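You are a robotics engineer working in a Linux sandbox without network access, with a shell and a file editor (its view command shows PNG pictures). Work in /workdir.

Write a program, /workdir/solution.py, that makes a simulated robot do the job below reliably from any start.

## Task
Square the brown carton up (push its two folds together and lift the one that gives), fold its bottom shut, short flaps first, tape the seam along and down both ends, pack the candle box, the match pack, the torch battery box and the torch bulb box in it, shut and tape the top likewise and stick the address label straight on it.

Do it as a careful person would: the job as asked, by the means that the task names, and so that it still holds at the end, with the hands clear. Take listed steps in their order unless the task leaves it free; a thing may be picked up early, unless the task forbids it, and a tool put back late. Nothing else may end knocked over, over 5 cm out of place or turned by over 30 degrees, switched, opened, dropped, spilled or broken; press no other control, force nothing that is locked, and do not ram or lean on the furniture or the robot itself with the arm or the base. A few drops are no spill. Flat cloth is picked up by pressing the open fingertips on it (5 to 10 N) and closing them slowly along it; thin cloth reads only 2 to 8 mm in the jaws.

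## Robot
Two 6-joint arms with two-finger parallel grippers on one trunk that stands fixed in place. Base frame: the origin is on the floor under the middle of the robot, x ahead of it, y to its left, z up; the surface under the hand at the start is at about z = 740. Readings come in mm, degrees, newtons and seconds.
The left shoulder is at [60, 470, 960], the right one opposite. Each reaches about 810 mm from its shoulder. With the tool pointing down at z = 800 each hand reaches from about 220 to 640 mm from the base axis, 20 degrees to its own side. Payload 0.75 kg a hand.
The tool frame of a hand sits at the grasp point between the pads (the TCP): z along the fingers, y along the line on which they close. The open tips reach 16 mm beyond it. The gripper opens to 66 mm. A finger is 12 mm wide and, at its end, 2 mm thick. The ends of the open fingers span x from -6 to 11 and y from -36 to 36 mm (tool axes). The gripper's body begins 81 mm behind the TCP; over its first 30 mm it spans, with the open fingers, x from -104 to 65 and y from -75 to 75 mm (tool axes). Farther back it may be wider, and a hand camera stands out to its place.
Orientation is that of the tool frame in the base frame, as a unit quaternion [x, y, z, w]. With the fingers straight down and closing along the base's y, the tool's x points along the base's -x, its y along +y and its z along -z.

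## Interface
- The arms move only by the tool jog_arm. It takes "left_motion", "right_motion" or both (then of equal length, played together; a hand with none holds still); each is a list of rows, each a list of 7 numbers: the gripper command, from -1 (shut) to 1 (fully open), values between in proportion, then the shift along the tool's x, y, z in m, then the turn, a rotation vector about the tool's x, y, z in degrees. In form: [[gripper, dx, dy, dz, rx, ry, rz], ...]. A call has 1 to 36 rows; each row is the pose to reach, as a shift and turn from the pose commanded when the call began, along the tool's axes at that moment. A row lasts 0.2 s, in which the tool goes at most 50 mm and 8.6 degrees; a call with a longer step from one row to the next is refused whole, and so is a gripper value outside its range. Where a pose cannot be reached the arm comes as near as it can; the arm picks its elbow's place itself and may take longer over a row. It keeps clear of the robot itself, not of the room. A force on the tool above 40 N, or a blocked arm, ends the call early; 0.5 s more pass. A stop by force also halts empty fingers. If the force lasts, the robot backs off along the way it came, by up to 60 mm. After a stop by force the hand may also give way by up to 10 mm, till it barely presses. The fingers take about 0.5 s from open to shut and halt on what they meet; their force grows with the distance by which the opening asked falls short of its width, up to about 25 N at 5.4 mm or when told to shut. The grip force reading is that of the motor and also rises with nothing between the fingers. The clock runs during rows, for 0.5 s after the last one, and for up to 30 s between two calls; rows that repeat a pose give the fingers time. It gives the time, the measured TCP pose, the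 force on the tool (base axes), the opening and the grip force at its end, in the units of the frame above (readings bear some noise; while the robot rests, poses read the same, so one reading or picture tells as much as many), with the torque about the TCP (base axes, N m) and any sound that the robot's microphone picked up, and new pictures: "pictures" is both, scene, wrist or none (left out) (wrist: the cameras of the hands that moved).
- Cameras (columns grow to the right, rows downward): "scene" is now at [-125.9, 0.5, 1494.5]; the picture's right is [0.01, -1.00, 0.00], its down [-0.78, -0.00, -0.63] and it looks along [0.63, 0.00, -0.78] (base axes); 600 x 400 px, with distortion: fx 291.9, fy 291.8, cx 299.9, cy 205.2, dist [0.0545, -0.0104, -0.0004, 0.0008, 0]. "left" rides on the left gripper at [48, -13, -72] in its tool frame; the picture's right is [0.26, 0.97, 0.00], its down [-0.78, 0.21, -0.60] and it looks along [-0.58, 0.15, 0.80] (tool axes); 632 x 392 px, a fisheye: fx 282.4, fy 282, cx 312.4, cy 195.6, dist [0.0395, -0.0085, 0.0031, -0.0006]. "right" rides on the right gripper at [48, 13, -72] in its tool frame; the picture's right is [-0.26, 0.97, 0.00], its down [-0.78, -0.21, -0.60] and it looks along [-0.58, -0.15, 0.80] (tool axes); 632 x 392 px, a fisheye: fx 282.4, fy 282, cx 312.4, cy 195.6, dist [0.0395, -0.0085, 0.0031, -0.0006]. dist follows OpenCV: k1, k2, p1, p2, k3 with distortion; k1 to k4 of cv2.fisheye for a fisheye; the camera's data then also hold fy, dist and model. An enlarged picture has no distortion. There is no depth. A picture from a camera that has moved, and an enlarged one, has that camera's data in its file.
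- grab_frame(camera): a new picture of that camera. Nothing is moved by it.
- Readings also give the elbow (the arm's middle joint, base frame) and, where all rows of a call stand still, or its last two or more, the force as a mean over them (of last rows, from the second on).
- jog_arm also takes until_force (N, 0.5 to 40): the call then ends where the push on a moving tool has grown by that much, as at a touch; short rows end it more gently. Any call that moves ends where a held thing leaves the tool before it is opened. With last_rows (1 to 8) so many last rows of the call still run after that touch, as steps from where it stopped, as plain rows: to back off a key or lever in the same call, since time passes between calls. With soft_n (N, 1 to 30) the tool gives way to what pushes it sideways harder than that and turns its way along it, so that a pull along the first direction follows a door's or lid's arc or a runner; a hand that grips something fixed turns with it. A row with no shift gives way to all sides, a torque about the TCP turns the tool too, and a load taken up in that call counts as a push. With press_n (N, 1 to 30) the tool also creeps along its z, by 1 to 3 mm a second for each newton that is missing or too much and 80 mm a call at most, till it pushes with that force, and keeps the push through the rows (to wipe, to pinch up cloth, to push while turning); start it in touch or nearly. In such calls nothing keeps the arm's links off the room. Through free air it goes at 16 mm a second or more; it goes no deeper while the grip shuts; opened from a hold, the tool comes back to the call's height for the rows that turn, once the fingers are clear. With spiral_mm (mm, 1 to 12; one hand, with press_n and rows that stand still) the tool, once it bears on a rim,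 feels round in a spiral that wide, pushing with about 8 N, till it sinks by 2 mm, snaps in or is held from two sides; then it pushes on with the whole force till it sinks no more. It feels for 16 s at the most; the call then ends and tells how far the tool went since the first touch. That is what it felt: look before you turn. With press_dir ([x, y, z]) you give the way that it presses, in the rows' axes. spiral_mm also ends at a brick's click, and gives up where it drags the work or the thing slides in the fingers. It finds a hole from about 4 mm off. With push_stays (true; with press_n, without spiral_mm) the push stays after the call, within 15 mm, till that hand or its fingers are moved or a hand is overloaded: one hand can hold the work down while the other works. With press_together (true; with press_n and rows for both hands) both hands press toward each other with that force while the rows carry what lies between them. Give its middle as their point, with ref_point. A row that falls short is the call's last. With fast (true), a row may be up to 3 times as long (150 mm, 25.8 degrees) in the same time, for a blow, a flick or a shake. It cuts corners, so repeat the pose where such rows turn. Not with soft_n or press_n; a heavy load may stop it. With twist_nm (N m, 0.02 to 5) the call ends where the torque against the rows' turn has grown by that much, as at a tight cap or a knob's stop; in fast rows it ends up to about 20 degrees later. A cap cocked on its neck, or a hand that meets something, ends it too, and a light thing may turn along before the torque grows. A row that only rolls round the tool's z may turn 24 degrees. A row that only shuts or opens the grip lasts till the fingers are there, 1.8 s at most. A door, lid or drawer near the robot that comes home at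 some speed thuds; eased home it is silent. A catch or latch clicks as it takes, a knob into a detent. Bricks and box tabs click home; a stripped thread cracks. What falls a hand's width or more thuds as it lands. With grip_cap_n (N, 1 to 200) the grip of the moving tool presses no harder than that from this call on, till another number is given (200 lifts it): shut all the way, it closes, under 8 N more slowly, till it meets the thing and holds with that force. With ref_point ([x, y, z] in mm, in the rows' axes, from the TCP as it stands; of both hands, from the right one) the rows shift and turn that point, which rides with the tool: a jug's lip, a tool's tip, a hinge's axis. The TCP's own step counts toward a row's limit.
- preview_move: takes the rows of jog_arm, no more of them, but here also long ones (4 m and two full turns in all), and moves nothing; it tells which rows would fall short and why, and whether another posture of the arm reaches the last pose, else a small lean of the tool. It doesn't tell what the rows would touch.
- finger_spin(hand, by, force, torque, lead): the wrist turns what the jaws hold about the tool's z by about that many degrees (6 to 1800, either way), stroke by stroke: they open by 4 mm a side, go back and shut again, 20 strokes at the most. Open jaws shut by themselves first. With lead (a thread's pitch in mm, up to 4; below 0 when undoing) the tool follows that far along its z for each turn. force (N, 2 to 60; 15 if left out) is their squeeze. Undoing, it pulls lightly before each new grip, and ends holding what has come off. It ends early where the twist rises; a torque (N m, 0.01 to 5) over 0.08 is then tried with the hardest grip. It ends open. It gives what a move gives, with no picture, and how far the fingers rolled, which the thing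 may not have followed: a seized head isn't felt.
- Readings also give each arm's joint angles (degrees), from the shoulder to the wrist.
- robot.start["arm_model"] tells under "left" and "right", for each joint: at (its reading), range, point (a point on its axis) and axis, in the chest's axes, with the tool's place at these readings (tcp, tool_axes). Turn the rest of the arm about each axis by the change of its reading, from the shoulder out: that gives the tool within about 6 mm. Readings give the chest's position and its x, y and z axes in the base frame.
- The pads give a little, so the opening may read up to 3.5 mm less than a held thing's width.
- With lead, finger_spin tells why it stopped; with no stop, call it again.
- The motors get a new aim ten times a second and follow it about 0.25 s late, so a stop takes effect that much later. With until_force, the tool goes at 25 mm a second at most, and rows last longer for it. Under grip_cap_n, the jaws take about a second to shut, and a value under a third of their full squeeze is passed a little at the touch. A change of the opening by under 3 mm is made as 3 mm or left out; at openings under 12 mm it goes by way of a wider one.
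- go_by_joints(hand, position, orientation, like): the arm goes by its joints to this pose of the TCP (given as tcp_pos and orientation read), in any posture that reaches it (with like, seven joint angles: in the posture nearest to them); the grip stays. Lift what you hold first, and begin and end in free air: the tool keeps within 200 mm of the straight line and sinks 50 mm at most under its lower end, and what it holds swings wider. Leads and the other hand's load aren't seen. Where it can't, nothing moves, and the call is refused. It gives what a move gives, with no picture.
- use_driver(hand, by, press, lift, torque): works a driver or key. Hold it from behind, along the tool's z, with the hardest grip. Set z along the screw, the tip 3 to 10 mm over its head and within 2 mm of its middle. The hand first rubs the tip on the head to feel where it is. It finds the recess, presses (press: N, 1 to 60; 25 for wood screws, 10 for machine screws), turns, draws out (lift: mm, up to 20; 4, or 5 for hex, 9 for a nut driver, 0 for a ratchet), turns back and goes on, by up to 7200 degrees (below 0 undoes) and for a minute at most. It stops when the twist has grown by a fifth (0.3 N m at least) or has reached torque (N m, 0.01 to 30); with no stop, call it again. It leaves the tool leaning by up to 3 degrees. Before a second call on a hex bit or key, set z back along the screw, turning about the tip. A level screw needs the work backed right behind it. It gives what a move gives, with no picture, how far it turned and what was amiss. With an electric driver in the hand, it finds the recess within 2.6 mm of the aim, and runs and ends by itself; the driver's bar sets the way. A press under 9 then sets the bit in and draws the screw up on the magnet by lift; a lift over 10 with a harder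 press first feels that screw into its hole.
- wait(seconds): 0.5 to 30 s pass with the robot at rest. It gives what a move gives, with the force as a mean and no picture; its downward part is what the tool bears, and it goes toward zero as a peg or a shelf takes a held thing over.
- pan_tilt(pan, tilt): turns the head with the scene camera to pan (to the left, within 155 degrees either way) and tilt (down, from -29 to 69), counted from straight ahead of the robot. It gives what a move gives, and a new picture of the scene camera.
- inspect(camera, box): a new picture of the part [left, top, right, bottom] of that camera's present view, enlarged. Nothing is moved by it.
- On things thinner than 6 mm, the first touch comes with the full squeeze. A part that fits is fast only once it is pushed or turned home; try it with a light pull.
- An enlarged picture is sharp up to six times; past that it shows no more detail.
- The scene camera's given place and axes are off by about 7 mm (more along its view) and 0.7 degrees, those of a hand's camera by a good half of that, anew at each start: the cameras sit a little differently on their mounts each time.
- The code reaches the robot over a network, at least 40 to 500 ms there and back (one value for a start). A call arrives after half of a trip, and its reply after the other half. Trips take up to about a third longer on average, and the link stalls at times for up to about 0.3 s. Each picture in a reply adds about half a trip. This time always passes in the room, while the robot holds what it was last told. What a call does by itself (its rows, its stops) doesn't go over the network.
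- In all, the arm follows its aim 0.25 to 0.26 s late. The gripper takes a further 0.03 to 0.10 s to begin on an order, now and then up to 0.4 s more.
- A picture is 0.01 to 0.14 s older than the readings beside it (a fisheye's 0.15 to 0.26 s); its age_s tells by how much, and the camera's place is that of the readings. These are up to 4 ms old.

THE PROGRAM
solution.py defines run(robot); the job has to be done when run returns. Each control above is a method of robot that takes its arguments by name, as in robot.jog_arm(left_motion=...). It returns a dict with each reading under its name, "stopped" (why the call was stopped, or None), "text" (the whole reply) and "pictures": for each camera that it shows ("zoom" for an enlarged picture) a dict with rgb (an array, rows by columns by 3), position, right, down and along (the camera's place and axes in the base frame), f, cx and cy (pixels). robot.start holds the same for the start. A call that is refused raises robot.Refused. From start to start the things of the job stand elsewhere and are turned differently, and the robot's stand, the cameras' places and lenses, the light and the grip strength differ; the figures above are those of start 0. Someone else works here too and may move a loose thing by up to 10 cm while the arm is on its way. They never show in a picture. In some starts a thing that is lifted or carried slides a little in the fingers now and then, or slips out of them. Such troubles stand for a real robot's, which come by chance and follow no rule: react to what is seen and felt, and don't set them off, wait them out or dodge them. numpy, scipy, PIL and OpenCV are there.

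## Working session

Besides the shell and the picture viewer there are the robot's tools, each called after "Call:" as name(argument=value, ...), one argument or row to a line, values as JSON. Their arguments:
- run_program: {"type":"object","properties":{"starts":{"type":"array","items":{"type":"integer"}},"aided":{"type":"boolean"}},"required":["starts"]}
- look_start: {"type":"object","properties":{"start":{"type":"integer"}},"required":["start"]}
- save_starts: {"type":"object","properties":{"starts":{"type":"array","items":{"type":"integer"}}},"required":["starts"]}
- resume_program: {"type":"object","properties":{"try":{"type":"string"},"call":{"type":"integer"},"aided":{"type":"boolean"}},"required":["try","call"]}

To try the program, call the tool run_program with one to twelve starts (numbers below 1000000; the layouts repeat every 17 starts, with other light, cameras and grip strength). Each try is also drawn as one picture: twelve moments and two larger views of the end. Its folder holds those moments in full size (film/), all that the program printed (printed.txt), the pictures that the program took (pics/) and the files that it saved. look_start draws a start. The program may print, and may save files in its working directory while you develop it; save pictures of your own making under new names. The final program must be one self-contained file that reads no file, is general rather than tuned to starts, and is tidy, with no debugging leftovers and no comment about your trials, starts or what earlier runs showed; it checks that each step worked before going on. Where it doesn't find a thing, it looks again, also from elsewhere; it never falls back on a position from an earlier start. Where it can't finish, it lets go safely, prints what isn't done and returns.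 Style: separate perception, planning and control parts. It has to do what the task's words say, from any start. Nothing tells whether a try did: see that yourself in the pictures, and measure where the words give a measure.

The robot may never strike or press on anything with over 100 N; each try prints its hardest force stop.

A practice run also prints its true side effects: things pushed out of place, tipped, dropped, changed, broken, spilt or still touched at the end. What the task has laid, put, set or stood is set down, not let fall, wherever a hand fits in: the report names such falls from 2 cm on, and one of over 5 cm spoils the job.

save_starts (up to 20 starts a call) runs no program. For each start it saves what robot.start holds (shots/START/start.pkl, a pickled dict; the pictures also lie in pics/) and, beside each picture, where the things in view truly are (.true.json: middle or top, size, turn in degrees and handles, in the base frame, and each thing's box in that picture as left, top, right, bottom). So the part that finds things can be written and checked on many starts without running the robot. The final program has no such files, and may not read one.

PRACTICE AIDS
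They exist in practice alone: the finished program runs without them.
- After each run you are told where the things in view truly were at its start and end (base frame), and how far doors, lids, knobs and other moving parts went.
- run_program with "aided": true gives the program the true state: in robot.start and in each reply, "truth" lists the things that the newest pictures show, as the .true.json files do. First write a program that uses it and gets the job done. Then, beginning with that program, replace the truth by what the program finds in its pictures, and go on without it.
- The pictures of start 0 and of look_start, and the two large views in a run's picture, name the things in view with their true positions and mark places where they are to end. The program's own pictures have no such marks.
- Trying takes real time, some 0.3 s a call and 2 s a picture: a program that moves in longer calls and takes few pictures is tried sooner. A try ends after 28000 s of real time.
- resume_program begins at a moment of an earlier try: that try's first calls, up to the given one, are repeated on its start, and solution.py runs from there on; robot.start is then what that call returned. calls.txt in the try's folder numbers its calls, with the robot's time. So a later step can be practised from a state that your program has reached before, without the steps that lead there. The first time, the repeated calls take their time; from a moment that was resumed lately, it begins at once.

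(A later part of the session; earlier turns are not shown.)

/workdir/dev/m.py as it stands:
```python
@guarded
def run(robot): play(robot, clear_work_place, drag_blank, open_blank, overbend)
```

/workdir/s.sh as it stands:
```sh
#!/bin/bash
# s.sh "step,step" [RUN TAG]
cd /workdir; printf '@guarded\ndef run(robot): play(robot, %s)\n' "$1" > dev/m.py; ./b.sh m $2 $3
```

```bash
cd /workdir && cat src/34_models.py src/35_eyes.py src/38_plan.py
```

```text
# ------------------------------------------------- perception: what is sought

def closed(mask, size=5):
    return cv2.morphologyEx(np.uint8(mask), cv2.MORPH_CLOSE, np.ones((size, size))) > 0


class Model:
    """How a thing looks. Its numbers are x, y, yaw and then those of its parts that move."""
    period, usual = 180, (400, 0, -80)      # the turn after which it looks the same; where a search sets out
    spread = 15, 15, 10
    least_outline = .45

    def mark(self, view):
        """Pixels of a colour that tells it from other things."""
        return self.inside(view)

    def outside(self, view):
        return view.table()


class BoxModel(Model):
    COLOURS = {'candle box': ('blue',), 'torch bulb box': ('green',),
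               'match pack': ('yellow', 'orange', 'red'), 'torch battery box': ('red',)}

    def __init__(self, name, gun):
        self.name, self.gun = name, gun

    def shape(self, values):
        return [Block(Frame(values, values[2]), BOXES[self.name]).corners()]

    def mark(self, view):
        gun = view.cover([Block(self.gun, (340, 160, 65)).corners()])
        return view.coloured(self.COLOURS[self.name][0]) & (gun == 0)

    def inside(self, view):
        return closed(view.coloured(*self.COLOURS[self.name]) | view.white(), 13)

    def outside(self, view):
        return view.table() | view.card()


class GunModel(Model):
    name, period, usual = 'tape gun', 360, (450, -600, 0)

    def shape(self, values):
        gun = Frame(values, values[2])
        roll = [gun.at(38 + 54 * cos(a), 8.5 + 54 * sin(a), z) for a in range(0, 360, 15) for z in (4, 54)]
        return [np.array(roll), Block(Frame(gun.at(-86.5, -18.5), gun.yaw), (134, 22, 45)).corners(13)]

    def inside(self, view):
        return closed(view.coloured('red', 'orange'))


class LabelModel(Model):
    name, usual = 'address label', (540, 100, -85)

    def shape(self, values):
        return [Block(Frame(values, values[2]), LABEL).corners(LABEL[2] - .1)]

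    def inside(self, view):
        return closed(view.white())

    def outside(self, view):
        return view.grey() & ~closed(view.white(), 15)


class LyingModel(Model):
    """The carton on its front wall, whose middle is its place; the fourth number is how far its walls stand up."""
    name, usual = 'carton', (390, -230, -80, 2)

    def __init__(self, near_end=-TUBE / 2, far_end=TUBE / 2, play=15.):
        self.ends, self.spread = (near_end, far_end), (15, 15, 10, play)

    def shape(self, values):
        frame, s, z = Frame(values, values[2]), 160 * cos(values[3]), 160 * sin(values[3])
        section = (-117, 0), (-117, 5), (117, 0), (117 + s, z), (117 + s, z + 5), (s - 117, z + 5)
        return [np.array([frame.at(s, t, z) for s, z in section for t in self.ends])]

    def inside(self, view):
        return closed(view.card() | view.coloured('orange'))

    def outside(self, view):
        return view.table() | view.white()


class StandingModel(LyingModel):
    """The carton on one end; after x, y and yaw come its skew and the angles of its upper flaps."""

    def __init__(self, height, play):
        self.height, self.spread = height, (15, 15, 10, *play)

    def shape(self, values):
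        frame = Frame(values, values[2], values[3])
        bodies = [Block(frame, (2 * HALF_LONG, 2 * HALF_WIDE, self.height)).corners()]
        for side, angle in zip(WALLS, values[4:]):
            crease, out, along = frame.crease(side, self.height)
            half = (HALF_WIDE if WALLS[side][0] else HALF_LONG) - 5
            bodies.append(np.array([on_flap(crease + aside * along, out, angle, radius, off)
                                    for aside, radius, off in product((-half, half), (0, FLAP), (-3, 0))]))
        return bodies


def search(view, model, values, turns):
    """The place and turn in this picture that suit the thing best."""
    fit, trials = Fit(view, model.shape, model.mark(view), model.outside(view)), []
    for turn in turns:
        trial = vec(*values) + np.eye(len(values))[2] * turn
        shift, score = fit.slide(trial)
        middle = np.vstack(model.shape(trial)).mean(axis=0)
        trial[:2] += (view.on_level(view.project(middle) + shift, middle[2] - TABLE) - middle)[:2]
        trials.append((score, trial))
    return [trial for _, trial in sorted(trials, key=lambda pair: -pair[0])]


def measure(view, model, trials):
    """The thing's numbers, refined from the best of these trials; None if the picture does not bear them out."""
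    fit = Fit(view, model.shape, model.inside(view), model.outside(view))
    results = [fit.refine(trial, model.spread) for trial in trials]
    qualities = [fit.quality(values) for values in results]
    best = np.argmax([outline - 3 * stray for outline, stray in qualities])
    values, (outline, stray) = results[best], qualities[best]
    covered = view.cover(model.shape(values)) > 0
    seen(view, model, values, outline, stray)
    if outline < model.least_outline or stray > .06 or model.mark(view)[covered].mean() < .15:
        return None
    return values


# -------------------------------------------------------- perception: looking

HEAD_TURNS = (-12, 52), (12, 46), (-36, 46)     # pan and tilt: the usual one, and others to look again from
TABLE_TOP = np.array(list(product((215, 680), (-860, 400), (TABLE,))))

# x, y, z and tilt of poses in which the head camera sees the fingertips and every joint turns a good deal.
SHOWN = {'left': ((420, 260, 885, -130, 20, 0), (330, 240, 935, -113, 75, -45), (265, 150, 1050, -150, 55, 0),
                  (250, 170, 1060, -95, 70, 0), (390, -60, 900, -115, 30, 0), (250, -103, 916, -141, 40, 0),
                  (250, -200, 915, -107, 55, 0), (258, -190, 1050, -110, 75, 0)),
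         'right': ((420, -480, 896, 140, 30, 0), (390, -500, 912, 75, 40, 0), (240, -430, 1040, 85, 60, 0),
                   (266, -245, 1047, 150, 40, 0), (420, -250, 900, 120, 25, 0), (280, -142, 925, 90, 40, -45),
                   (259, 59, 902, 127, 40, 0), (250, -20, 1060, 120, 75, -45))}


class Eyes:
    """Finds things with the head camera."""

    def __init__(self, control):
        self.control, self.mount, self.white = control, np.zeros(6), np.ones(3)
        self.turn(*HEAD_TURNS[0])
        view = self.look([TABLE_TOP], 0)
        table = view.tinted((-.35, -.07), (-.45, -.12)) & (view.light > 50)
        if table.mean() < .03:
            raise Failed('the table is not in sight')
        self.white = np.median(view.rgb[table], axis=0) / np.exp(np.insert(TABLE_TINT, 1, 0))

    def turn(self, pan, tilt):
        self.wide = Camera(self.control.call('pan_tilt', pan=pan, tilt=tilt)['pictures']['scene'], self.mount)

    def look(self, bodies, margin):
        """An enlarged picture of these bodies with so many millimetres round them."""
        points = np.vstack(bodies)
        pixels, size = self.wide.project(points), vec(600, 400)
        extent = np.ptp(pixels, axis=0) + 2 * margin * self.wide.pixels_per_mm(points.mean(axis=0))
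        half = size / 2 * np.clip((extent / size).max(), 1 / 6, 1)
        middle = np.clip((pixels.min(axis=0) + pixels.max(axis=0)) / 2, half, size - half)
        box = [int(round(x)) for x in (*(middle - half), *(middle + half))]
        return View(self.control.robot.inspect(camera='scene', box=box)['pictures']['zoom'], self.mount, self.white)

    def calibrate(self):
        """Shows the camera each hand in a number of poses, so that arms and camera come to agree."""
        arms, sightings = (self.control.left, self.control.right), []
        for arm in arms:
            for shown in SHOWN[arm.side]:
                path = [(*pose, 1) for pose in arm.swing((vec(*shown[:3]), tilt(*shown[3:])))]
                self.control.go({arm: path}, speed=45, turn=8, pause=1)
                view = self.look(finger_ends(arm.pose), 50)
                sightings += [(view, arm.side, arm.q, *tip) for tip in find_fingertips(view, arm.pose).items()]
            self.control.park(arm)
        self.mount, offsets, misses = solve_calibration(sightings)
        self.wide.place(self.mount)
        log('calibration', len(misses), np.median(misses).round(2), misses.max().round(1), self.mount, offsets['left'], offsets['right'])
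        for arm in arms:
            if sum(miss < 2.5 for miss, sighting in zip(misses, sightings) if sighting[1] == arm.side) < 7:
                raise Failed(f'the {arm.side} fingertips were not seen well enough')
            arm.correct(offsets[arm.side])

    def table_top(self):
        """The outline of the table, as far as it is seen."""
        view = self.look([TABLE_TOP], 0)
        top = cv2.morphologyEx(np.uint8(view.table() & (view.light > .6)), cv2.MORPH_OPEN, np.ones((5, 5)))
        _, parts, sizes, _ = cv2.connectedComponentsWithStats(top)
        large = (sizes[parts, cv2.CC_STAT_AREA] > top.sum() / 10) & (top > 0)
        return np.float32(view.on_level(cv2.convexHull(cv2.findNonZero(np.uint8(large)))[:, 0], 0)[:, :2])

    def check(self, model, expected):
        """The numbers of a thing that should be about as expected but may have been moved; None if it is not seen."""
        view = self.look(model.shape(expected), 45)
        values = measure(view, model, [vec(*expected), *search(view, model, expected, (0, -8, 8))[:1]])
        return self.around(model, expected, 150, range(-40, 41, 10)) if values is None else values

    def around(self, model, values, margin, turns):
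        values = search(self.look(model.shape(values), margin), model, values, turns)[0]
        view = self.look(model.shape(values), 45)
        return measure(view, model, search(view, model, values, turns)[:3])

    def find(self, model, expected=None):
        """Finds a thing: where it is expected, then all over the table with the arms aside and the head turned."""
        values = None if expected is None else self.check(model, expected)
        start = model.usual if expected is None else expected
        turns = range(-model.period // 2, model.period // 2, 10)
        for index, head in enumerate(HEAD_TURNS):
            if values is not None:
                break
            self.control.park(self.control.right, self.control.left)
            if index:
                self.turn(*head)
            values = self.around(model, search(self.look([TABLE_TOP], 0), model, start, turns)[0], 90, turns)
            if index:
                self.turn(*HEAD_TURNS[0])
        if values is None:
            raise Failed(f'the {model.name} was not found')
        values[2] = start[2] + wrap(values[2] - start[2], model.period)
        return values

# ------------------------------------------------------------------ planning

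ARM_REACH = 592.

FINGERS = [(x, y * (35 + (16 - z) / 4), z) for x in (-8, 12) for y in (-1, 1) for z in (16, -4, -30, -55)]
PALM = [*product((-22, 22), (-75, -38, 0, 38, 75), (-81, -111)), *product((-104, -65), (-24, 24), (-81, -135)),
        *product((40, 65), (-30, 30), (-62, -111)), *product((-35, 35), (-35, 35), (-150, -200))]
HAND_POINTS = np.array(FINGERS + PALM, float)


def freedom(side, pose):
    """Degrees or millimetres that a pose leaves to the arm's limits."""
    stretch = np.linalg.norm(pose[0] - HAND * pose[1][:, 2] - SHOULDER[side])
    q = postures(side, pose)[0]
    return min(margin(q) - 6, ARM_REACH - stretch, stretch - 215)


def clearance(side, pose, blocks):
    """How far the hand and the forearm stay from these blocks and from the robot's base plate."""
    wrist = pose[0] - HAND * pose[1][:, 2]
    q = postures(side, pose)[0] * MIRROR[side]
    forearm = rot(Z, q[0]) @ rot(Y, q[1] + q[2]) @ Z
    points = np.vstack([pose[0] + HAND_POINTS @ pose[1].T,
                        [wrist - k * forearm - 28 * Z for k in range(0, 301, 40)]])
    return min(block.distance(points) for block in [BASE_PLATE, *blocks])


class Grasp:
    """A way to take a box from above by its long sides. The hand leans along the box towards one end;
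    for more reach it may be turned or canted against the box, which the closing jaws then set straight."""

    def __init__(self, side, end, lean, roll=0, turn=0, cant=0):
        self.side, self.end, self.lean, self.roll, self.turn, self.cant = side, end, lean, roll, turn, cant

    def holding(self, box, turn=0, cant=0):
        R = tilt(box.frame.yaw + 90 * self.end + turn, self.lean) @ rot(X, cant) @ rot(Z, self.roll)
        return by_tip(box.frame.at(0, 0, box.size[2] - 22), R, (2.5, 0, 14))

    def taking(self, box):
        return self.holding(box, self.turn, self.cant)

    def cost(self):
        return abs(self.lean - 12) / 2 + abs(self.turn) + 2 * abs(self.cant) + self.roll / 30

    def fits(self, box):
        return box.size[0] / cos(self.turn) + 14 * sin(abs(self.turn)) + 20 * sin(abs(self.cant)) < 59

    def is_free(self, pose, blocks, room):
        return (all(freedom(self.side, shifted(pose, Z * up)) > 0 for up in (0, 70))
                and clearance(self.side, pose, blocks) > room)


def grasps(side):
    choices = product((1, -1), (12, 0, 22, 32, 42), (0, 180), (0, -11, 11, -22, 22, -32, 32), (0, -12, 12))
    return sorted((Grasp(side, *choice) for choice in choices), key=Grasp.cost)


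def plan_transfer(side, box, places, blocks):
    """The plainest grasp that takes a box to one of these places, and that place; or None."""
    for room in (10, 3):
        for grasp in grasps(side):
            if grasp.fits(box) and grasp.is_free(grasp.taking(box), blocks, room):
                for place in places:
                    if grasp.is_free(grasp.holding(Block(place, box.size)), blocks, room):
                        return grasp, place
    return None


def dragging(side, box):
    """The pose in which the shut fingertips rest on a box."""
    top = box.frame.at(0, 0, box.size[2])
    return by_tip(top, tilt(azimuth(top - SHOULDER[side]), 42))


# Across the middle of the carton, clear of the short flaps' sweep: s, t, height of the support, the hand's lean.
PACKING = {'torch bulb box': (-28, 0, 7, 8), 'candle box': (23, 0, 7, 8),
           'match pack': (4, -35, 43, 2), 'torch battery box': (4, 41, 43, 15)}
LOWER_LAYER = 'torch bulb box', 'candle box'


class Site:
    """Where on the table the work is done, and what stands about."""

    def __init__(self, table, feeder):
        self.table, self.feeder, self.boxes = table, feeder, {}
        edge = next((x for x in range(200, 340) if self.on_table([(x, -300), (x, 80)], 0)), None)
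        if edge is None:
            raise Failed('the table is out of reach')
        # Both hands reach the standing carton here, and the gun can pass over it.
        self.work = Frame((max(355, edge + 95), -190), -43)
        self.blank = Frame((max(355, edge + 75), -235), -87)
        # Here the left hand leaves a box for the right one, pointing to the right shoulder.
        x = max(268, edge + 42)
        relay = vec(x, SHOULDER['right'][1] + np.sqrt(584 ** 2 - (x - SHOULDER['right'][0]) ** 2), 0)
        self.relay = Frame(relay, azimuth(relay - SHOULDER['right']) - 90)
        self.relay_zone = Block(self.relay, (110, 135, 200))
        self.zones = [self.relay_zone, Block(Frame((self.work.centre[0] + 10, -190), 0), (420, 380, 200))]

    def on_table(self, points, margin):
        return all(cv2.pointPolygonTest(self.table, (float(p[0]), float(p[1])), True) > margin for p in points)

    def blocks(self, *but):
        return [self.feeder] + [box for name, box in self.boxes.items() if name not in but]

    def carton_blocks(self):
        return [Block(self.work, (240, 170, UPRIGHT + FLAP)), Block(self.work, (234, 280, 165))]

    def at_relay(self):
        return [name for name, box in self.boxes.items() if np.linalg.norm(box.frame.centre - self.relay.centre) < 15]

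    def relay_places(self, turns):
        return [Frame(self.relay.centre, self.relay.yaw + turn + half) for turn in turns for half in (0, 180)]

    def parking_places(self, name):
        """Free places for a box on the left, the farthest left first, with the box about in line with the left arm."""
        box, blocks, places = self.boxes[name], self.blocks(name), []
        for y, x, turn in product(range(380, 59, -20), range(260, 561, 20), (0, -30, 30, 60, 90)):
            place = Block(Frame((x, y), azimuth(vec(x, y, 0) - SHOULDER['left']) + 90 + turn), box.size)
            if (self.on_table(place.corners(), 12) and all(place.gap(zone) > 9 for zone in self.zones)
                    and all(place.gap(block) > 27 for block in blocks)):
                places += [place.frame, Frame((x, y), place.frame.yaw + 180)]
                if len(places) > 24:
                    break
        return places

    def plan_relay(self, name):
        return plan_transfer('left', self.boxes[name], self.relay_places((0, -10, 10)),
                             self.blocks(name, *self.at_relay()) + self.carton_blocks())

    def in_the_way(self):
        """The boxes that lie in a zone or that the standing carton would shut in; one may wait at the relay."""
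        waiting = self.at_relay()
        names = [name for name, box in self.boxes.items()
                 if name not in waiting and any(box.gap(zone) < 0 for zone in self.zones)]
        names = names or [name for name in self.boxes if not self.plan_relay(name)]
        return names + [name for name in waiting if names or name not in LOWER_LAYER]

    def plan_clearing(self, name):
        """Takes a box to the left, or with the right hand to where the left one gets it."""
        box, blocks = self.boxes[name], self.blocks(name)
        plans = [(plan_transfer('left', box, self.parking_places(name), blocks), 0)]
        if not self.at_relay() and all(self.relay_zone.gap(block) > 0 for block in blocks):
            plans.append((plan_transfer('right', box, self.relay_places((0, -20, 20, -45, 45, 90)), blocks), 20))
        plans = [(plan[0].cost() + detour, index, plan) for index, (plan, detour) in enumerate(plans) if plan]
        return min(plans)[2] if plans else None

    def plan_drag(self, name):
        """For a box that no hand can take: the side whose hand can slide it nearer, and the shift; or None."""
        box, blocks = self.boxes[name], self.blocks(name)
        for length, turn, side in product((90, 60, 35), (0, -20, 20, -40, 40, -60, 60), SHOULDER):
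            shift = heading(azimuth(SHOULDER[side] - box.frame.centre) + turn) * length
            way = [Block(Frame(box.frame.centre + shift * k, box.frame.yaw), box.size) for k in np.linspace(0, 1, 7)]
            if all(freedom(side, shifted(dragging(side, step), Z * 30)) > 0 and clearance(side, dragging(side, step), blocks) > 5
                   and all(step.gap(block) >= min(10, box.gap(block)) for block in blocks) for step in way):
                return side, shift
        return None
```

```bash
cd /workdir && cat src/39_boxes.py src/40_square.py src/42_flaps.py
```

```text
# ------------------------------------------------------------ the job's steps

class Job:
    """The robot, and where the things were last seen."""

    def __init__(self, control):
        self.control = control
        control.park(control.right, control.left)
        self.eyes = Eyes(control)
        self.eyes.calibrate()
        self.gun, self.label = self.see(GunModel()), self.see(LabelModel())
        self.site = Site(self.eyes.table_top(), Block(Frame(self.label.at(0, 14), self.label.yaw), (122, 146, 76)))
        for name in BOXES:
            self.see_box(name)
        self.carton, self.opening = None, 2.        # how far the walls of the lying carton stand up
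        self.height, self.flaps = None, None        # of the standing carton: its upper creases and flaps
        self.travel_height = 900

    def see(self, model, expected=None):
        values = self.eyes.find(model, expected and (*expected.centre[:2], expected.yaw))
        return Frame(values, values[2])

    def see_box(self, name):
        known = self.site.boxes.get(name)
        self.site.boxes[name] = Block(self.see(BoxModel(name, self.gun), known and known.frame), BOXES[name])
        return self.site.boxes[name]

    def see_lying(self, model):
        values = self.eyes.find(model, self.carton and (*self.carton.centre[:2], self.carton.yaw, self.opening))
        self.carton, self.opening = Frame(values, values[2]), values[3]
        return self.carton

    def see_standing(self, skew_play=8, **flaps):
        """Looks at the standing carton; flaps names those that have been bent since, with their angles."""
        carton = self.carton
        self.flaps.update(flaps)
        model = StandingModel(self.height, [skew_play] + [10 if angle < 70 else 1 for angle in self.flaps.values()])
        values = self.eyes.find(model, (*carton.centre[:2], carton.yaw, carton.skew, *self.flaps.values()))
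        self.carton, self.flaps = Frame(values, *values[2:4]), dict(zip(WALLS, values[4:]))
        return self.carton


BOX_GRIP, FULL_GRIP = 14, 200   # N


def holds(arm, box):
    return box.size[0] - 6 < arm.width < box.size[0] + 4


def take_box(job, name, plan):
    """Picks a box up with the grasp that plan(name) gives; returns the arm, the grasp and the planned place."""
    control, site = job.control, job.site
    for _ in range(5):
        box, planned = site.boxes[name], plan(name)
        if not planned:
            raise Failed(f'no hand can get at the {name}')
        grasp, place = planned
        arm = getattr(control, grasp.side)
        control.park(control.other(arm))
        control.travel(arm, shifted(grasp.taking(box), Z * 70), job.travel_height, 1)
        if not job.see_box(name).frame.is_near(box.frame, 10, 8):
            continue
        box = site.boxes[name]
        control.travel(arm, shifted(grasp.taking(box), Z * 70), job.travel_height, 1)
        control.reach({arm: [shifted(grasp.taking(box), Z * 35)]}, within=1.5, speed=15)
        cut = control.move({arm: [grasp.taking(box)]}, speed=8, free=False)
        if not cut and arm.error()[2] < 6:
            control.move({arm: [(*grasp.taking(box), -1), grasp.holding(box)]}, turn=3, free=False, pause=6, grip_cap_n=BOX_GRIP)
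            arms('took ' + name, arm)
            if holds(arm, box):
                return arm, grasp, place
        control.grip(arm, 1)
        control.lift_off(arm, Z * 70)
        control.park(arm)
        job.see_box(name)
    raise Failed(f'the {name} could not be picked up')


def carry(job, arm, box, pose, height):
    """Brings the held box over a pose at this height and sets it down there; returns whether it arrived."""
    control = job.control
    raised = lambda to: shifted(to, Z * (height - to[0][2]))
    over = arm.swing(raised(pose), start=inverse(arm.side, raised(arm.pose), arm.q))
    control.move({arm: [raised(arm.pose), *over]}, speed=22)
    if not holds(arm, box) or np.linalg.norm(arm.pose[0] - raised(pose)[0]) > 20:
        control.grip(arm, 1)
        return False
    control.reach({arm: [shifted(pose, Z * min(60, height - pose[0][2]))]}, within=1.5, speed=15)
    control.move({arm: [shifted(pose, Z * 15)]}, speed=10, free=False)
    control.move({arm: [pose]}, speed=5, free=False, pause=1); arms('set', arm)
    arrived = holds(arm, box) and abs(arm.error()[2]) < 14
    control.grip(arm, min(1, (box.size[0] + 7) / 33 - 1))
    control.move({arm: [shifted(arm.goal, Z * 45)]}, speed=10, free=False)
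    return arrived


def transfer(job, name, plan):
    """Moves a box to another place on the table and finds it there."""
    site = job.site
    arm, grasp, place = take_box(job, name, plan)
    box, there = site.boxes[name], Block(place, site.boxes[name].size)
    way = [Block(box.frame.towards(place, k), (box.size[1], box.size[1], 1)) for k in np.linspace(0, 1, 9)]
    height = 95 if any(site.feeder.gap(step) < 0 for step in way) else 55
    pose = shifted(grasp.holding(there), Z * 1)
    site.boxes[name] = there
    if not carry(job, arm, box, pose, pose[0][2] + height):
        job.control.park(arm)
        job.see_box(name)


def drag_box(job, name):
    """Slides a box under the fingertips to where a hand may take it."""
    control, (side, shift) = job.control, job.site.plan_drag(name)
    arm, box = getattr(control, side), job.site.boxes[name]
    control.park(control.other(arm))
    control.travel(arm, shifted(dragging(side, box), Z * 30), job.travel_height, -1)
    if job.see_box(name).frame.is_near(box.frame, 10, 20) and not control.is_parked(arm):
        control.reach({arm: [shifted(dragging(side, box), Z * 10)]})
        control.press(arm, -Z, 3)
        arm.push = Z * -4, TIP
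        control.shift(arm, shift, speed=8, free=False)
        control.lift_off(arm, Z * 80)
        job.site.boxes[name] = Block(Frame(box.frame.centre + shift, box.frame.yaw), box.size)
        job.see_box(name)


def move_aside(job, names):
    """Moves one of these boxes, if one can be moved."""
    site = job.site
    for name in names:
        if site.plan_clearing(name):
            return transfer(job, name, site.plan_clearing)
    for name in names:
        if name not in site.at_relay() and site.plan_drag(name):
            return drag_box(job, name)
    raise Failed(f'the {names[0]} cannot be moved out of the way')


def clear_work_place(job):
    """Moves the boxes that lie where the carton will be handled."""
    for _ in range(14):
        names = job.site.in_the_way()
        if not names:
            return job.control.park(job.control.right, job.control.left)
        move_aside(job, sorted(names, key=lambda name: -job.site.boxes[name].frame.centre[1]))
    raise Failed('the work place could not be cleared')


def pack(job):
    """The left hand brings each box within reach of the right one, which lowers it into the carton."""
    control, site = job.control, job.site
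    for name, (s, t, support, lean) in PACKING.items():
        def plan(name):
            box = site.boxes[name]
            options = [Grasp('right', end, lean) for end in (1, -1)]
            options = [grasp for grasp in options if grasp.is_free(grasp.taking(box), site.blocks(name) + site.carton_blocks(), 0)]
            return (options[0], None) if options else None

        for _ in range(4):
            if plan(name):
                break
            transfer(job, name, site.plan_relay)
        control.park(control.left, height=job.travel_height)
        carton = job.see_standing(1)
        arm, grasp, _ = take_box(job, name, plan)
        box = site.boxes.pop(name)
        place = Frame(carton.at(s, t), carton.yaw + 90 - 90 * grasp.end)
        pose = shifted(grasp.holding(Block(place, box.size)), Z * (support + 5))
        if not carry(job, arm, box, pose, TABLE + UPRIGHT + FLAP + 50):
            raise Failed(f'the {name} did not get into the carton')
        control.park(arm, height=990); peek(carton.at(0, 0, 60), 45); log(name, ii(carton.local(vec(*RB.truth[name]['centre']))), RB.truth[name]['yaw'] - carton.yaw, RB.truth[name]['tilt'])



LOWER_TIP = vec(3.5, -33, 16)       # of the open hand that is rolled by a quarter turn
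FINGER_SIDE = vec(13, 0, -8)


def drag_blank(job):
    """Slides the flat carton under the fingertips to where both hands can work on it."""
    control, target, flat = job.control, job.site.blank, LyingModel(play=.5)
    for _ in range(7):
        blank = job.see_lying(flat)
        if blank.is_near(target, 18, 7):
            return

        def hand(arm, s):
            point = blank.at(s, 0, 40)
            return by_tip(point, tilt(azimuth(point - SHOULDER[arm.side]), 45 if arm is control.left else 15))

        spots, to = {control.right: 200, control.left: -75}, target
        if freedom('left', hand(control.left, -75)) < 10:
            spots, to = {control.right: 80}, Frame(target.centre, blank.yaw)
        for arm, s in spots.items():
            control.travel(arm, hand(arm, s), job.travel_height, -1)
        if not job.see_lying(flat).is_near(blank, 12, 5):
            continue
        for arm, s in spots.items():
            control.travel(arm, hand(arm, s), job.travel_height)
            control.shift(arm, Z * -18)
            control.press(arm, -Z, 3)
            arm.push = Z * -6, TIP
        way = [blank.towards(to, k) for k in np.linspace(0, 1, 6)]
        control.move({arm: [shifted(arm.goal, frame.at(s, 0) - blank.at(s, 0)) for frame in way]
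                      for arm, s in spots.items()}, speed=8, free=False); arms('dragged', *spots)
        for arm in spots:
            control.lift_off(arm, Z * 110)
        job.carton = to
    raise Failed('the flat carton could not be slid into place')


def upper_corner(carton, opening, radius=160):
    """The fold that rises as the lying carton opens."""
    return carton.at(115 + radius * cos(opening), 0, 2 + radius * sin(opening))


def open_blank(job):
    """Pushes the right fold towards the left one, which the left fingers stop, and lifts it as it gives."""
    control, left, right, flat = job.control, job.control.left, job.control.right, LyingModel(play=.5)

    def stop(height):
        return by_tip(job.carton.at(-127, 0, height), tilt(job.carton.yaw, 47), (8, 0, 16))

    def lifter(point, lean):
        return by_tip(point, tilt(job.carton.yaw + 180, lean, 90), LOWER_TIP)

    for _ in range(2):
        blank = job.carton
        control.travel(right, lifter(blank.at(288, 0, 45), 25), job.travel_height, 1)
        control.travel(left, stop(45), job.travel_height, 1)
        if not job.see_lying(flat).is_near(blank, 15, 6):
            return False
    blank = job.carton
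    control.reach({left: [stop(14)], right: [lifter(blank.at(288, 0, 12), 25)]}, speed=12)
    control.press(left, -Z, 3)
    control.press(right, -Z, 2); log('down', left.point((8, 0, 16)), right.point(LOWER_TIP))
    control.shift(right, blank.e1 * -45, speed=5, free=False); arms('push', left, right); log(blank.local(right.point(LOWER_TIP)))
    control.shift(right, blank.e1 * -20 + Z * 14, speed=5, free=False); arms('lift', left, right); log(blank.local(right.point(LOWER_TIP)))
    for _ in range(8):
        values = job.eyes.check(LyingModel(), (*blank.centre[:2], blank.yaw, 12))
        if values is not None and values[3] > 12:
            break
        if control.shift(right, blank.e1 * -10 + Z * 4, speed=3, free=False):
            return False
        arms('more', left, right); log(blank.local(right.point(LOWER_TIP)))
    else:
        return False
    job.carton = blank = Frame(values, values[2])
    control.go({right: [lifter(upper_corner(blank, opening) - Z * below, lean)
                        for opening, lean, below in ((45, 35, 8), (60, 45, 10), (70, 45, 12), (80, 45, 14))]},
               speed=8, free=False); arms('arc', left, right); peek(blank.at(80, 0, 70), 66)
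    control.go({right: [lifter(upper_corner(blank, opening, radius) - Z * 4, 45)
                        for opening, radius in ((60, 160), (45, 160), (30, 160), (27, 220))]}, speed=10, free=False)
    job.opening = 28
    job.see_lying(LyingModel())
    return job.opening > 15


def overbend(job):
    """Pushes the walls over beyond upright, so that they spring back to square."""
    control, left, right, carton = job.control, job.control.left, job.control.right, job.carton

    def hand(opening, radius):
        return by_tip(upper_corner(carton, opening, radius), tilt(carton.yaw, 35), FINGER_SIDE)

    def reached():
        s, _, z = carton.local(right.point(FINGER_SIDE))
        return np.degrees(np.arctan2(z - 2, s - 115))

    def press_on(opening, force):
        """Moves on along the arc while pressing on the wall, which keeps the carton from sliding."""
        start = reached()
        inward = upper_corner(carton, 0, 0) - upper_corner(carton, (start + opening) / 2)
        right.goal = right.pose
        control.shift(right, upper_corner(carton, opening) - upper_corner(carton, start), speed=4, free=False, pause=3,
                      press_n=force, press_dir=[float(x) for x in right.order[1].T @ unit(inward)])
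        arms('arc %d' % reached(), left, right); peek(carton.at(30, 0, 70), 66)

    near = shifted(hand(job.opening, 162), carton.e1 * 20)
    control.travel(right, near, near[0][2] + 100, 1)
    control.go({right: [hand(opening, 156) for opening in np.linspace(job.opening, 62, 4)]}, speed=6, free=False); arms('arc %d' % reached(), left, right); peek(carton.at(30, 0, 70), 66)
    press_on(78, 6)
    press_on(88, 10)
    control.press(right, -Z, 12, 4, push_stays=True)
    control.lift_off(left, Z * 30 - carton.e1 * 20)
    control.go({left: [shifted(left.pose, Z * 170 - carton.e1 * 150)]})
    press_on(108, 10)
    start, start_pose = upper_corner(carton, reached()), right.pose

    def onward(*places):
        return [shifted(start_pose, upper_corner(carton, *place) - start) for place in places]

    control.move({right: onward((120, 158), (130, 158), (138, 158))}, speed=6, free=False); arms('arc %d' % reached(), right); peek(carton.at(30, 0, 70), 66)
    control.go({right: onward((125, 164), (110, 170), (90, 178), (75, 230))}, speed=10, free=False)
    job.opening = 85
    control.park(right, left)
    job.see_lying(LyingModel())

def flare(control, carton):
    """Bends both long top flaps outward at once, so that a hand fits between them."""
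    sides = {control.left: (1, tilt(carton.yaw - 12, 45)), control.right: (-1, tilt(carton.yaw + 90, 25, 0))}

    def hand(arm, angle, radius, off=7):
        sign, R = sides[arm]
        return (*by_tip(on_flap(carton.at(0, sign * HALF_WIDE, UPRIGHT), sign * carton.e2, -angle, radius, -off), R), -1)

    for arm in sides:
        control.move({arm: [(*pose, -1) for pose in arm.swing(hand(arm, 0, 135, 25))]}, turn=8)
    control.reach({arm: [hand(arm, 0, 100, 25), hand(arm, 0, 58, 25)] for arm in sides}, speed=12); peek(carton.at(0,0,100),70)
    for angles in ((0,20,40),(55,70),(82,)):
        control.track({arm: [hand(arm, angle, 58) for angle in angles] for arm in sides}, speed=7); peek(carton.at(0,0,100),70); arms('flare',*sides)
    control.move({arm: [hand(arm, 50, 58, 15), hand(arm, 30, 100, 25), hand(arm, 20, 150, 25)] for arm in sides}, speed=15)
```

```bash
cd /workdir && cat src/45_tape.py src/50_gun.py src/55_flip.py; cat b.sh dry.py dry_mocks.py k.py t8.py
```

```text
ROLLER = 12.        # radius of the tape gun's roller
HALF_SEAM = 118.    # from the middle of the closed carton to the outside of an end wall
TAPE_FORCE = 5.5    # N on the roller


class Taping:
    """Runs the gun in the right hand up the far end wall, along the seam and down the near end wall.

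    The roller's place is (s, z): along the seam and above the top. The gun's slope is how far it
    leans, with its handle behind the roller (positive) or ahead of it."""

    def __init__(self, control, top, way, grasp):
        self.control, self.arm = control, control.right
        self.top, self.way, self.grasp = top, way, grasp
        self.offset = -grasp[1].T @ grasp[0]
        self.across, self.aside = np.cross(way, Z), 0.

    def pose(self, s, z, slope):
        nose = sin(slope) * self.way - cos(slope) * Z
        blade = -sin(slope) * Z - cos(slope) * self.way
        G = np.column_stack([nose, blade, np.cross(nose, blade)])
        return self.top + s * self.way + z * Z + self.aside * self.across + G @ self.grasp[0], G @ self.grasp[1]

    def place(self):
        d = self.arm.point(self.offset) - self.top
        return d @ self.way, d[2]

    def roll(self, s, z, slope, towards, force=TAPE_FORCE):
        """Moves the roller to a place while it pushes; returns where it got to."""
        self.arm.push = force * towards, self.offset
        cut = self.control.move({self.arm: [self.pose(s, z, slope)]}, speed=4, turn=2.5, free=False)
        log('   roll %.0f %.0f %.0f' % (s, z, slope), '-> %.1f %.1f y %.1f' % (*self.place(), (self.arm.point(self.offset) - self.top) @ np.cross(self.way, Z)), ii(self.arm.force), 'w %.1f' % self.arm.width)
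        if cut:
            raise Failed(f'the tape gun was stopped: {cut}')
        self.aside -= .5 * (self.arm.point(self.offset) - self.top) @ self.across
        return self.place()

    def up_far_wall(self, slope=40):
        wall = -HALF_SEAM - ROLLER
        self.control.reach({self.arm: [self.pose(wall - 45, 0, slope), self.pose(wall - 30, -62, slope)]}, speed=12, turn=4)
        self.control.reach({self.arm: [self.pose(wall - 20, -62, slope)]}, speed=5)
        if not self.control.creep(self.arm, self.way, 40, self.offset):
            raise Failed('the roller did not meet the far wall')
        self.wall = self.place()[0]
        for height in (-62, -58, -44, -30, -16):
            s, z = self.roll(self.wall, height, slope, self.way)
            if s > self.wall + 16:
                raise Failed('the carton gave way to the roller')
        pressed, height = s, -10
        while s < pressed + 7:
            height += 3
            s, z = self.roll(self.wall, height, slope, self.way)
            if height > 30:
                raise Failed('the roller did not get over the top edge')
        self.arm.goal = self.pose(s, z, slope)
        self.level = self.roll(s + 5, z - 3, slope, -Z, 2)[1]
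        for slope, force in ((30, 3), (18, 4), (6, 5)):
            self.level = self.roll(s + 7, self.level, slope, -Z, force)[1]

    def along_top(self, end, start_slope, end_slope):
        start = self.place()[0]
        count = int((end - start) / 20) + 1
        for k in np.arange(1, count + 1) / count:
            slope = start_slope + (end_slope - start_slope) * k
            _, z = self.roll(start + (end - start) * k, self.level, slope, -Z)
            if abs(z - self.level) > 12:
                raise Failed('the roller left the top')
            self.level = z

    def down_near_wall(self, slope=-70):
        s, z = self.place()
        self.aside = 0.
        clear = HALF_SEAM + ROLLER + 18
        self.control.move({self.arm: [self.pose(s + 8, z + 18, -10), self.pose(clear - 10, z + 22, -45),
                                      self.pose(clear + 5, z + 10, slope)]}, speed=10, turn=4)
        self.control.reach({self.arm: [self.pose(clear + 5, z - 20, slope)]}, speed=8)
        if not self.control.creep(self.arm, -self.way, 45, self.offset):
            raise Failed('the roller did not meet the near wall')
        wall = self.place()[0]
        for depth in (20, 24, 40, 56, 72):
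            s, z = self.roll(wall, self.level - depth, slope, -self.way)
            if s < wall - 20:
                raise Failed('the carton gave way to the roller')
        return wall, z


GRASP_ON_GUN = vec(-180, 32, -3)                # from the roller, in the gun's axes
ROLLER_ON_GUN = vec(141.5, -50.5, 0)            # from the gun's middle
GUN_HELD = GRASP_ON_GUN, tilt(0, 48, 180)       # the gun settles in the jaws until its handle meets the palm


def gun_grasp(gun, lean=28):
    G = rot(Z, gun.yaw)
    return gun.at(0, 0, 29) + G @ (ROLLER_ON_GUN + GRASP_ON_GUN), G @ tilt(0, lean, 180)


def lay_gun(control, gun):
    arm, pose = control.right, gun_grasp(gun)
    control.move({arm: arm.swing(shifted(gun_grasp(gun, 40), Z * 230))}, speed=20, turn=5)
    control.reach({arm: [shifted(gun_grasp(gun, 40), Z * 70)]}, speed=15)
    control.move({arm: [shifted(gun_grasp(gun, 36), Z * 30), shifted(pose, Z * 3)]}, speed=5, turn=2, free=False, pause=2)
    control.grip(arm, .6)
    control.move({arm: [shifted(arm.pose, Z * 60), shifted(pose, Z * 200)]}, speed=15)

def rolled(frame, angle, length, clearance=0):
    """Middle and axes of a tube of this length that is rolled away from the robot over its long edges."""
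    height = HALF_WIDE * abs(sin(angle)) + length / 2 * abs(cos(angle)) + clearance
    return frame.at(0, 0, height), rot(Z, frame.yaw) @ rot(X, -angle)


def quarter_turn(start, end, first, length):
    return [rolled(start.towards(end, k), first + 90 * k, length, 8 if k < 1 else 2) for k in np.linspace(0, 1, 10)[1:]]


def stand_up(control, lying, length, place):
    """Pinches the upper near flap of the lying carton and rolls it up onto its far end. Keeps hold."""
    arm = control.right

    def hand(body, dip, back=0):
        R = body[1] @ rot(X, -dip)
        return body[0] + body[1] @ vec(0, 1 - HALF_WIDE, 32 - length / 2) - back * R[:, 2], R

    body = rolled(lying, 90, length)
    control.move({arm: [(*pose, .6) for pose in arm.swing(shifted(hand(body, 16, 70), Z * 80))]}, turn=8)
    control.reach({arm: [hand(body, 16, 70)]})
    control.move({arm: [hand(body, 16)]}, speed=10, free=False, pause=1)
    if not control.pinch(arm):
        raise Failed('the flap of the lying carton was missed')
    path = quarter_turn(lying, place, 90, length)
    control.move({arm: [hand(body, dip) for body, dip in zip(path, np.linspace(14, 0, 9))]}, speed=12, turn=5, free=False)


def lay_over(control, carton, lying):
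    """Pinches the right end of the front flap that the carton stands on and rolls it onto its back."""
    arm, length = control.right, BOTTOM_UP + 2

    def hand(body, s=97, back=0, slant=40):
        R = body[1] @ tilt(180, 90 - slant)
        return body[0] + body[1] @ vec(s, 1 - HALF_WIDE, 30 - length / 2) - back * R[:, 2], R

    body = rolled(carton, 0, length)
    control.move({arm: [(*pose, 0.) for pose in arm.swing(shifted(hand(body, 150, 15), Z * 110))]}, turn=8)
    control.reach({arm: [hand(body, 150, 15)]}, speed=15)
    control.move({arm: [hand(body, 140), hand(body)]}, speed=5, free=False, pause=1)
    if not control.pinch(arm):
        raise Failed('the end of the front flap was missed')
    left = control.left
    left.rest(); control.move({left: [shifted(left.pose, Z * 50), shifted(left.pose, vec(0, 250, 120))]})
    path = quarter_turn(carton, lying, 0, length)
    control.move({arm: [hand(body) for body in path]}, speed=12, turn=5, free=False)
    control.grip(arm, .3)
    control.move({arm: [hand(path[-1], 110, 45, 20), shifted(hand(path[-1], 110, 45, 20), Z * 90)]}, speed=15, turn=8)

#!/bin/bash
# b.sh NAME [CALL0 | RUN TAG]
cd /workdir; cat src/*.py dev/common.py > solution.py
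if [ -n "$3" ]; then python3 - "$2" "$3" >> solution.py <<'P'
import sys,glob,base64,pickle
f=glob.glob('runs/%s*/state_%s.pkl'%(sys.argv[1],sys.argv[2]))[0]; d=open(f,'rb').read()
print('STATE=%r'%base64.b64encode(d)); print(f.split('/')[1],pickle.loads(d)[0],file=sys.stderr)
P
else echo "STATE=None; CALL0=${2:-0}" >> solution.py; fi
cat dev/$1.py >> solution.py; python3 -m py_compile solution.py
# kinematic dry run: python3 dry.py RUN TAG step,step [edge]
import sys,os
exec(open('k.py').read()); STATE=None
src=open('dev/common.py').read().replace("open('log.txt', 'w')","open('/dev/null','w')"); exec(src)
class Fake:
    def __init__(s,job): s.p={a.side:a.reading for a in(job.control.left,job.control.right)}; s.c={a.side:a.order for a in(job.control.left,job.control.right)}; s.q={a.side:a.q for a in(job.control.left,job.control.right)}; s.w={'left':66,'right':66}; s.n=0
    def jog_arm(s,**k):
        import traceback; s.n+=1
        where='>'.join('%s:%d'%(f.name,f.lineno) for f in traceback.extract_stack()[1:] if f.name not in('jog_arm','call','send','move','go'))
        worst={}
        N=len(k.get('left_motion') or k.get('right_motion'))
        c0=dict(s.c)
        for i in range(N):
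          for side in s.p:
            rows=k.get(side+'_motion')
            if not rows: continue
            r=rows[i]; p0,R0=c0[side]; pose=(p0+R0@np.array(r[1:4])*1000,R0@Rotation.from_rotvec(r[4:],degrees=True).as_matrix()); s.c[side]=pose
            q=inverse(side,pose,s.q[side]); jump=abs(q-s.q[side]).max(); s.q[side]=q; s.p[side]=forward(side,q-trailing(q,0)); s.w[side]=max(3,33*(r[0]+1))
            w=pose[0]-HAND*pose[1][:,2]-SHOULDER[side]
            for name,v,lim in(('margin',margin(q),3),('stretch',600-np.linalg.norm(w),0),('inner',np.hypot(*w[:2]),190),('plate',clearance(side,s.p[side],[]),8),('floor',(s.p[side][0]+np.array(PALM)@s.p[side][1].T)[:,2].min()-740,10),('jump',-jump,-35)):
                if v<min(lim,worst.get((side,name),(99e9,))[0]): worst[side,name]=(round(v),q.round().astype(int))
          H=[s.p[x][0]+HAND_POINTS@s.p[x][1].T for x in s.p]; d=np.linalg.norm(H[0][16:,None]-H[1][None,16:],axis=2).min()
          if d<min(50,worst.get('hands',99e9)): worst['hands']=round(d)
        if worst: print('  ',where,worst)
        if 'press_n' in k:
            for side in s.p:
                if k.get(side+'_motion'): s.c[side]=s.p[side]
        r={'stopped':None,'text':''}
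        for side in s.p: r.update({side+'_tcp_pos':s.p[side][0],side+'_orientation':Rotation.from_matrix(s.p[side][1]).as_quat(),side+'_joint angles':np.insert(s.q[side],2,0),side+'_force':(0,0,0),side+'_width':s.w[side]})
        return r
RB=None; n,job=pickle.load(open(glob.glob('runs/%s*/state_%s.pkl'%(sys.argv[1],sys.argv[2]))[0],'rb')); job=restore(job); RB=job.control.robot=Fake(job)
import collections; RB.truth=collections.defaultdict(lambda:dict(centre=(0,0,0),yaw=0,tilt=0))
peek=lambda *a,**k:0; holds=lambda *a:True
exec(open('dry_mocks.py').read())
if len(sys.argv)>4: exec(sys.argv[4])
for step in sys.argv[3].split(','): print(step,globals()[step](job),RB.n)
Eyes.find=Eyes.check=lambda s,m,e=None:vec(*(m.usual if e is None else e))
Control.creep=lambda s,arm,d,limit,*a,**k:(s.shift(arm,d*limit/2,free=False),True)[1]
import glob
for f in sorted(glob.glob('/workdir/src/*.py')): exec(open(f).read())
np.set_printoptions(precision=1, suppress=True, linewidth=200)
def ok(side,pose,flip=False):
    q=postures(side,pose)[flip]; d=np.linalg.norm(pose[0]-HAND*pose[1][:,2]-SHOULDER[side])
    return round(min(margin(q),(598-d))), q.round().astype(int)
import pickle
def mont(ims,cols,scale=1,name='m.png'):
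    ims=[cv2.resize(np.ascontiguousarray(i if i.ndim==3 else np.dstack([i]*3)).astype(np.uint8),None,fx=scale,fy=scale,interpolation=cv2.INTER_AREA if scale<=1 else cv2.INTER_CUBIC) for i in ims]
    h=max(i.shape[0] for i in ims); w=max(i.shape[1] for i in ims); W=np.zeros((h*((len(ims)+cols-1)//cols),w*cols,3),np.uint8)
    for k,i in enumerate(ims): W[k//cols*h:k//cols*h+i.shape[0],k%cols*w:k%cols*w+i.shape[1]]=i
    cv2.imwrite(name,W[...,::-1])
exec(open('t12.py').read().split("if __name__")[0])
import time,sys
rng=np.random.default_rng(int(sys.argv[1]) if len(sys.argv)>1 else 0)
def table(n):
    c=dict(pickle.load(open('shots/%d/start.pkl'%n,'rb'))['pictures']['scene']); K=np.array([[c['f'],0,c['cx']],[0,c['f'],c['cy']],[0,0,1]]); c['rgb']=cv2.undistort(c['rgb'],K,c.pop('dist'))
    e=object.__new__(Eyes); e.white=np.ones(3); e.turn=lambda *a:0; e.look=lambda *a:View(c,np.zeros(6),e.white); Eyes.__init__(e,None); return e.table_top()
for n in range(17):
    T=truths(n); L=T['address label']; F=Frame(L['centre'],L['yaw']); t0=time.time()
    site=Site(table(n),Block(Frame(F.at(0,14),F.yaw),(122,146,76)))
    for k in BOXES:
        if k in T: site.boxes[k]=Block(Frame(T[k]['centre']+rng.normal(0,2,3),T[k]['yaw']),BOXES[k])
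    o=['%d %d'%(site.work.centre[0],max(y for y in range(600) if site.on_table([(400,y)],0)))]
    for _ in range(12):
        names=sorted(site.in_the_way(),key=lambda k:-site.boxes[k].frame.centre[1])
        if not names: break
        k=next((k for k in names if site.plan_clearing(k)),None)
        if k is None:
            k=next((k for k in names if k not in site.at_relay() and site.plan_drag(k)),None)
            if k is None: o.append('STUCK %s'%[(k,site.boxes[k].frame.centre[:2],round(site.boxes[k].frame.yaw)) for k in names]); break
            sd,sh=site.plan_drag(k); site.boxes[k].frame.centre+=sh; o.append('DRAG %s %s%s'%(k.split()[-2][:4],sd[0],sh[:2])); continue
        g,pl=site.plan_clearing(k); site.boxes[k]=Block(pl,BOXES[k]); o.append('%s:%s%d/%d/%d>%d,%d'%(k.split()[-2][:4],g.side[0],g.lean,g.turn,g.cant,*pl.centre[:2]))
    for k in sorted(PACKING,key=lambda k:k not in site.at_relay()):
        if k not in site.boxes: continue
        p=site.plan_relay(k)
        if not p: o.append('NORELAY '+k); del site.boxes[k]; continue
        b=Block(p[1],BOXES[k]); del site.boxes[k]
        if not any(g.is_free(g.taking(b),site.blocks()+site.carton_blocks(),0) for g in [Grasp('right',e,PACKING[k][3]) for e in(1,-1)]): o.append('NORIGHT '+k)
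    print(n,' '.join(o),'%.0fs'%(time.time()-t0))
```

```bash
cd /workdir && ./s.sh "clear_work_place, drag_blank, open_blank, overbend" && nproc && free -g | head -2 && df -h . | tail -1 && cat ex/e12.py ex/e15.py | head -120
```

```text
2
               total        used        free      shared  buff/cache   available
Mem:               3           0           3           0           0           3
/dev/vda        252G  1.6G   80G   2% /
def run(robot):
    b=Bot(robot); m=A(352,-219,918); h='right'; H=('left','right')
    b.head(-25,48); look=lambda p=m: truth(b.zoom_at(p,62))
    b.path({'left':[(b.cmd['left'][0]+Z*50,None,None),(b.cmd['left'][0]+A(-30,150,80),None,None)],h:[(b.cmd[h][0]+Z*50,None,None),(b.cmd[h][0]+Z*55,None,1)]})
    for sg in (1,-1):
        m,yaw,e1,e2=box(look()); R=tilt(yaw+90,25,0)
        def P(z,w):
            return tip(m+e1*sg*(119+(4 if w>30 else 0)-w/2)+e2*28+Z*z,R),R,w/33-1
        b.path({h:jway(b,h,*P(110,66))},v=20,w=8)
        track(b,{h:[P(50,66),P(0,66),P(-30,66),P(-30,40),P(-30,26),P(-30,17)]},v=8,rep=look,hold=1)
        track(b,{h:[P(-30,60),P(110,66)]},v=15); look()
def run(robot):
    global GHOLD
    b=Bot(robot); m=A(336,-218,918); H=('left','right')
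    b.head(-25,48); look=lambda p=m: truth(b.zoom_at(p,62))
    sg={'left':-1,'right':1}
    m,yaw,e1,e2=box(look()); m=m+Z*4; RL=tilt(yaw-20,52,0)
    def Q(h,t,r,o=6):
        R=RL if h=='left' else tilt(yaw+90,35,-90); out=-e2*sg[h]
        s=-35+(np.interp(t,(40,85),(0,40)) if h=='right' else 0)
        return tip(arc(m+out*82+e1*s,out,t,r,o)+Z*(8 if h=='left' else 2),R),R,-1
    print(tilt(yaw+90,35,-90)[:,0]@e1)
    b.path({'right':jway(b,'right',*Q('right',0,125,50))},v=20,w=8)
    b.path({'left':jway(b,'left',*Q('left',0,125,50))},v=20,w=8)
    track(b,{h:[Q(h,*a) for a in ((0,68,45),(-8,68),(10,68),(25,66),(40,62),(55,58),(70,55),(85,52),(98,52))] for h in H},v=8,rep=look,lim=16)
    b.path({h:[(None,None,None)] for h in H},hold=8,press_n=5,press_dir=[0,0,1]); b.rep('press'); [b.sync(h) for h in H]; look()
    h='left'; p=b.cmd[h][0]; y=RL[:,1]*np.sign(RL[:,1]@e2); Rr=rot(np.cross(y,Z),-8)@RL
    b.path({h:[(p-y*25+Z*0,Rr,0.5)]},v=5,hold=3); b.rep('open',[h]); look(); b.grab(h)
    b.by(h,-Z*4,R=RL); touch(b,h,f=8,n=8,push_stays=True); b.rep('hold',[h]); look(); b.grab(h)
    b.by('right',Z*80-e2*40); look()
```

Call:
run_program(
  starts=[7],
  aided=true,
)

```text
start 7: the program ran to its end; ended at 305 s after 137 calls; force stops 1, the hardest at 41 N; side effects: none; picture: runs/078_start7/film.png
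truly, at the start (base frame, mm): brown carton middle [330.0, -265.0, 742.0], turned -90.0 degrees; candle box middle [289.0, 45.0, 758.0], turned -2.0 degrees; brown carton inside top [285.0, -265.0, 823.0], turned -90.0 degrees; match pack middle [525.0, -58.0, 755.0], turned 92.0 degrees; torch battery box middle [397.0, 58.0, 755.0], turned -83.0 degrees; torch bulb box middle [463.0, 220.0, 757.0], turned -5.0 degrees; address label middle [541.0, 89.0, 815.0], turned -95.0 degrees; brown carton left wall middle [330.0, -230.0, 748.0], turned to 2.0 degrees (shut 90.0, open 0.0); brown carton left top flap middle [417.0, -231.0, 748.0], turned to 0.0 degrees (shut 90.0, open 0.0); brown carton left bottom flap middle [243.0, -230.0, 748.0], turned to 0.0 degrees (shut 90.0, open 0.0); brown carton front top flap middle [421.0, -266.0, 742.0], turned to 0.0 degrees (shut 90.0, open 0.0); brown carton front bottom flap middle [238.0, -265.0, 742.0], turned to 0.0 degrees (shut 90.0, open 0.0); label feeder middle [566.0, 87.0, 777.0], turned -95.0 degrees; brown carton back wall middle [328.0, -425.0, 751.0], turned to 178.0 degrees (shut 90.0, open 0.0); brown carton back top flap middle [420.0, -426.0, 751.0], turned to 0.0 degrees (shut 90.0, open 0.0); brown carton back bottom flap middle [237.0, -425.0, 751.0], turned to 0.0 degrees (shut 90.0, open 0.0)
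truly, at the end (base frame, mm): brown carton middle [368.0, -225.0, 742.0], turned -90.0 degrees; candle box middle [299.0, 341.0, 758.0], turned 92.0 degrees; brown carton inside top [323.0, -225.0, 824.0], turned -90.0 degrees; match pack middle [435.0, 321.0, 755.0], turned -81.0 degrees; torch battery box middle [397.0, 58.0, 755.0], turned -83.0 degrees; torch bulb box middle [463.0, 220.0, 757.0], turned -5.0 degrees; address label middle [541.0, 89.0, 815.0], turned -95.0 degrees; brown carton left wall middle [368.0, -190.0, 748.0], turned to 2.0 degrees (shut 90.0, open 0.0); brown carton left top flap middle [455.0, -190.0, 748.0], turned to 0.0 degrees (shut 90.0, open 0.0); brown carton left bottom flap middle [280.0, -190.0, 748.0], turned to 0.0 degrees (shut 90.0, open 0.0); red tape gun middle [442.0, -627.0, 769.0], turned -6.0 degrees; brown carton right bottom flap middle [280.0, -420.0, 744.0], turned to -0.1 degrees (shut 90.0, open 0.0); brown carton front top flap middle [459.0, -225.0, 742.0], turned to 0.0 degrees (shut 90.0, open 0.0); brown carton front bottom flap middle [276.0, -225.0, 742.0], turned to -0.0 degrees (shut 90.0, open 0.0); brown carton back wall middle [367.0, -385.0, 751.0], turned to 178.0 degrees (shut 90.0, open 0.0); brown carton back bottom flap middle [276.0, -385.0, 751.0], turned to 0.1 degrees (shut 90.0, open 0.0)
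truly, parts that move: brown carton left wall turns from 90 (shut) to 0 (open) degrees: 2 at the start, 2 to 2.1 on the way, 2 at the end; brown carton left top flap turns from 90 (shut) to 0 (open) degrees: 0 at the start, 0 to 0 on the way, 0 at the end; brown carton left bottom flap turns from 90 (shut) to 0 (open) degrees: 0 at the start, 0 to 0 on the way, 0 at the end; brown carton front top flap turns from 90 (shut) to 0 (open) degrees: 0 at the start, 0 to 0 on the way, 0 at the end; brown carton front bottom flap turns from 90 (shut) to 0 (open) degrees: 0 at the start, 0 to 0 on the way, -0 at the end; brown carton back wall turns from 90 (shut) to 0 (open) degrees: 178 at the start, 177.9 to 178 on the way, 178 at the end; brown carton back top flap turns from 90 (shut) to 0 (open) degrees: 0 at the start, 0 to 0 on the way, 0 at the end; brown carton back bottom flap turns from 90 (shut) to 0 (open) degrees: 0 at the start, 0 to 0.1 on the way, 0.1 at the end
```

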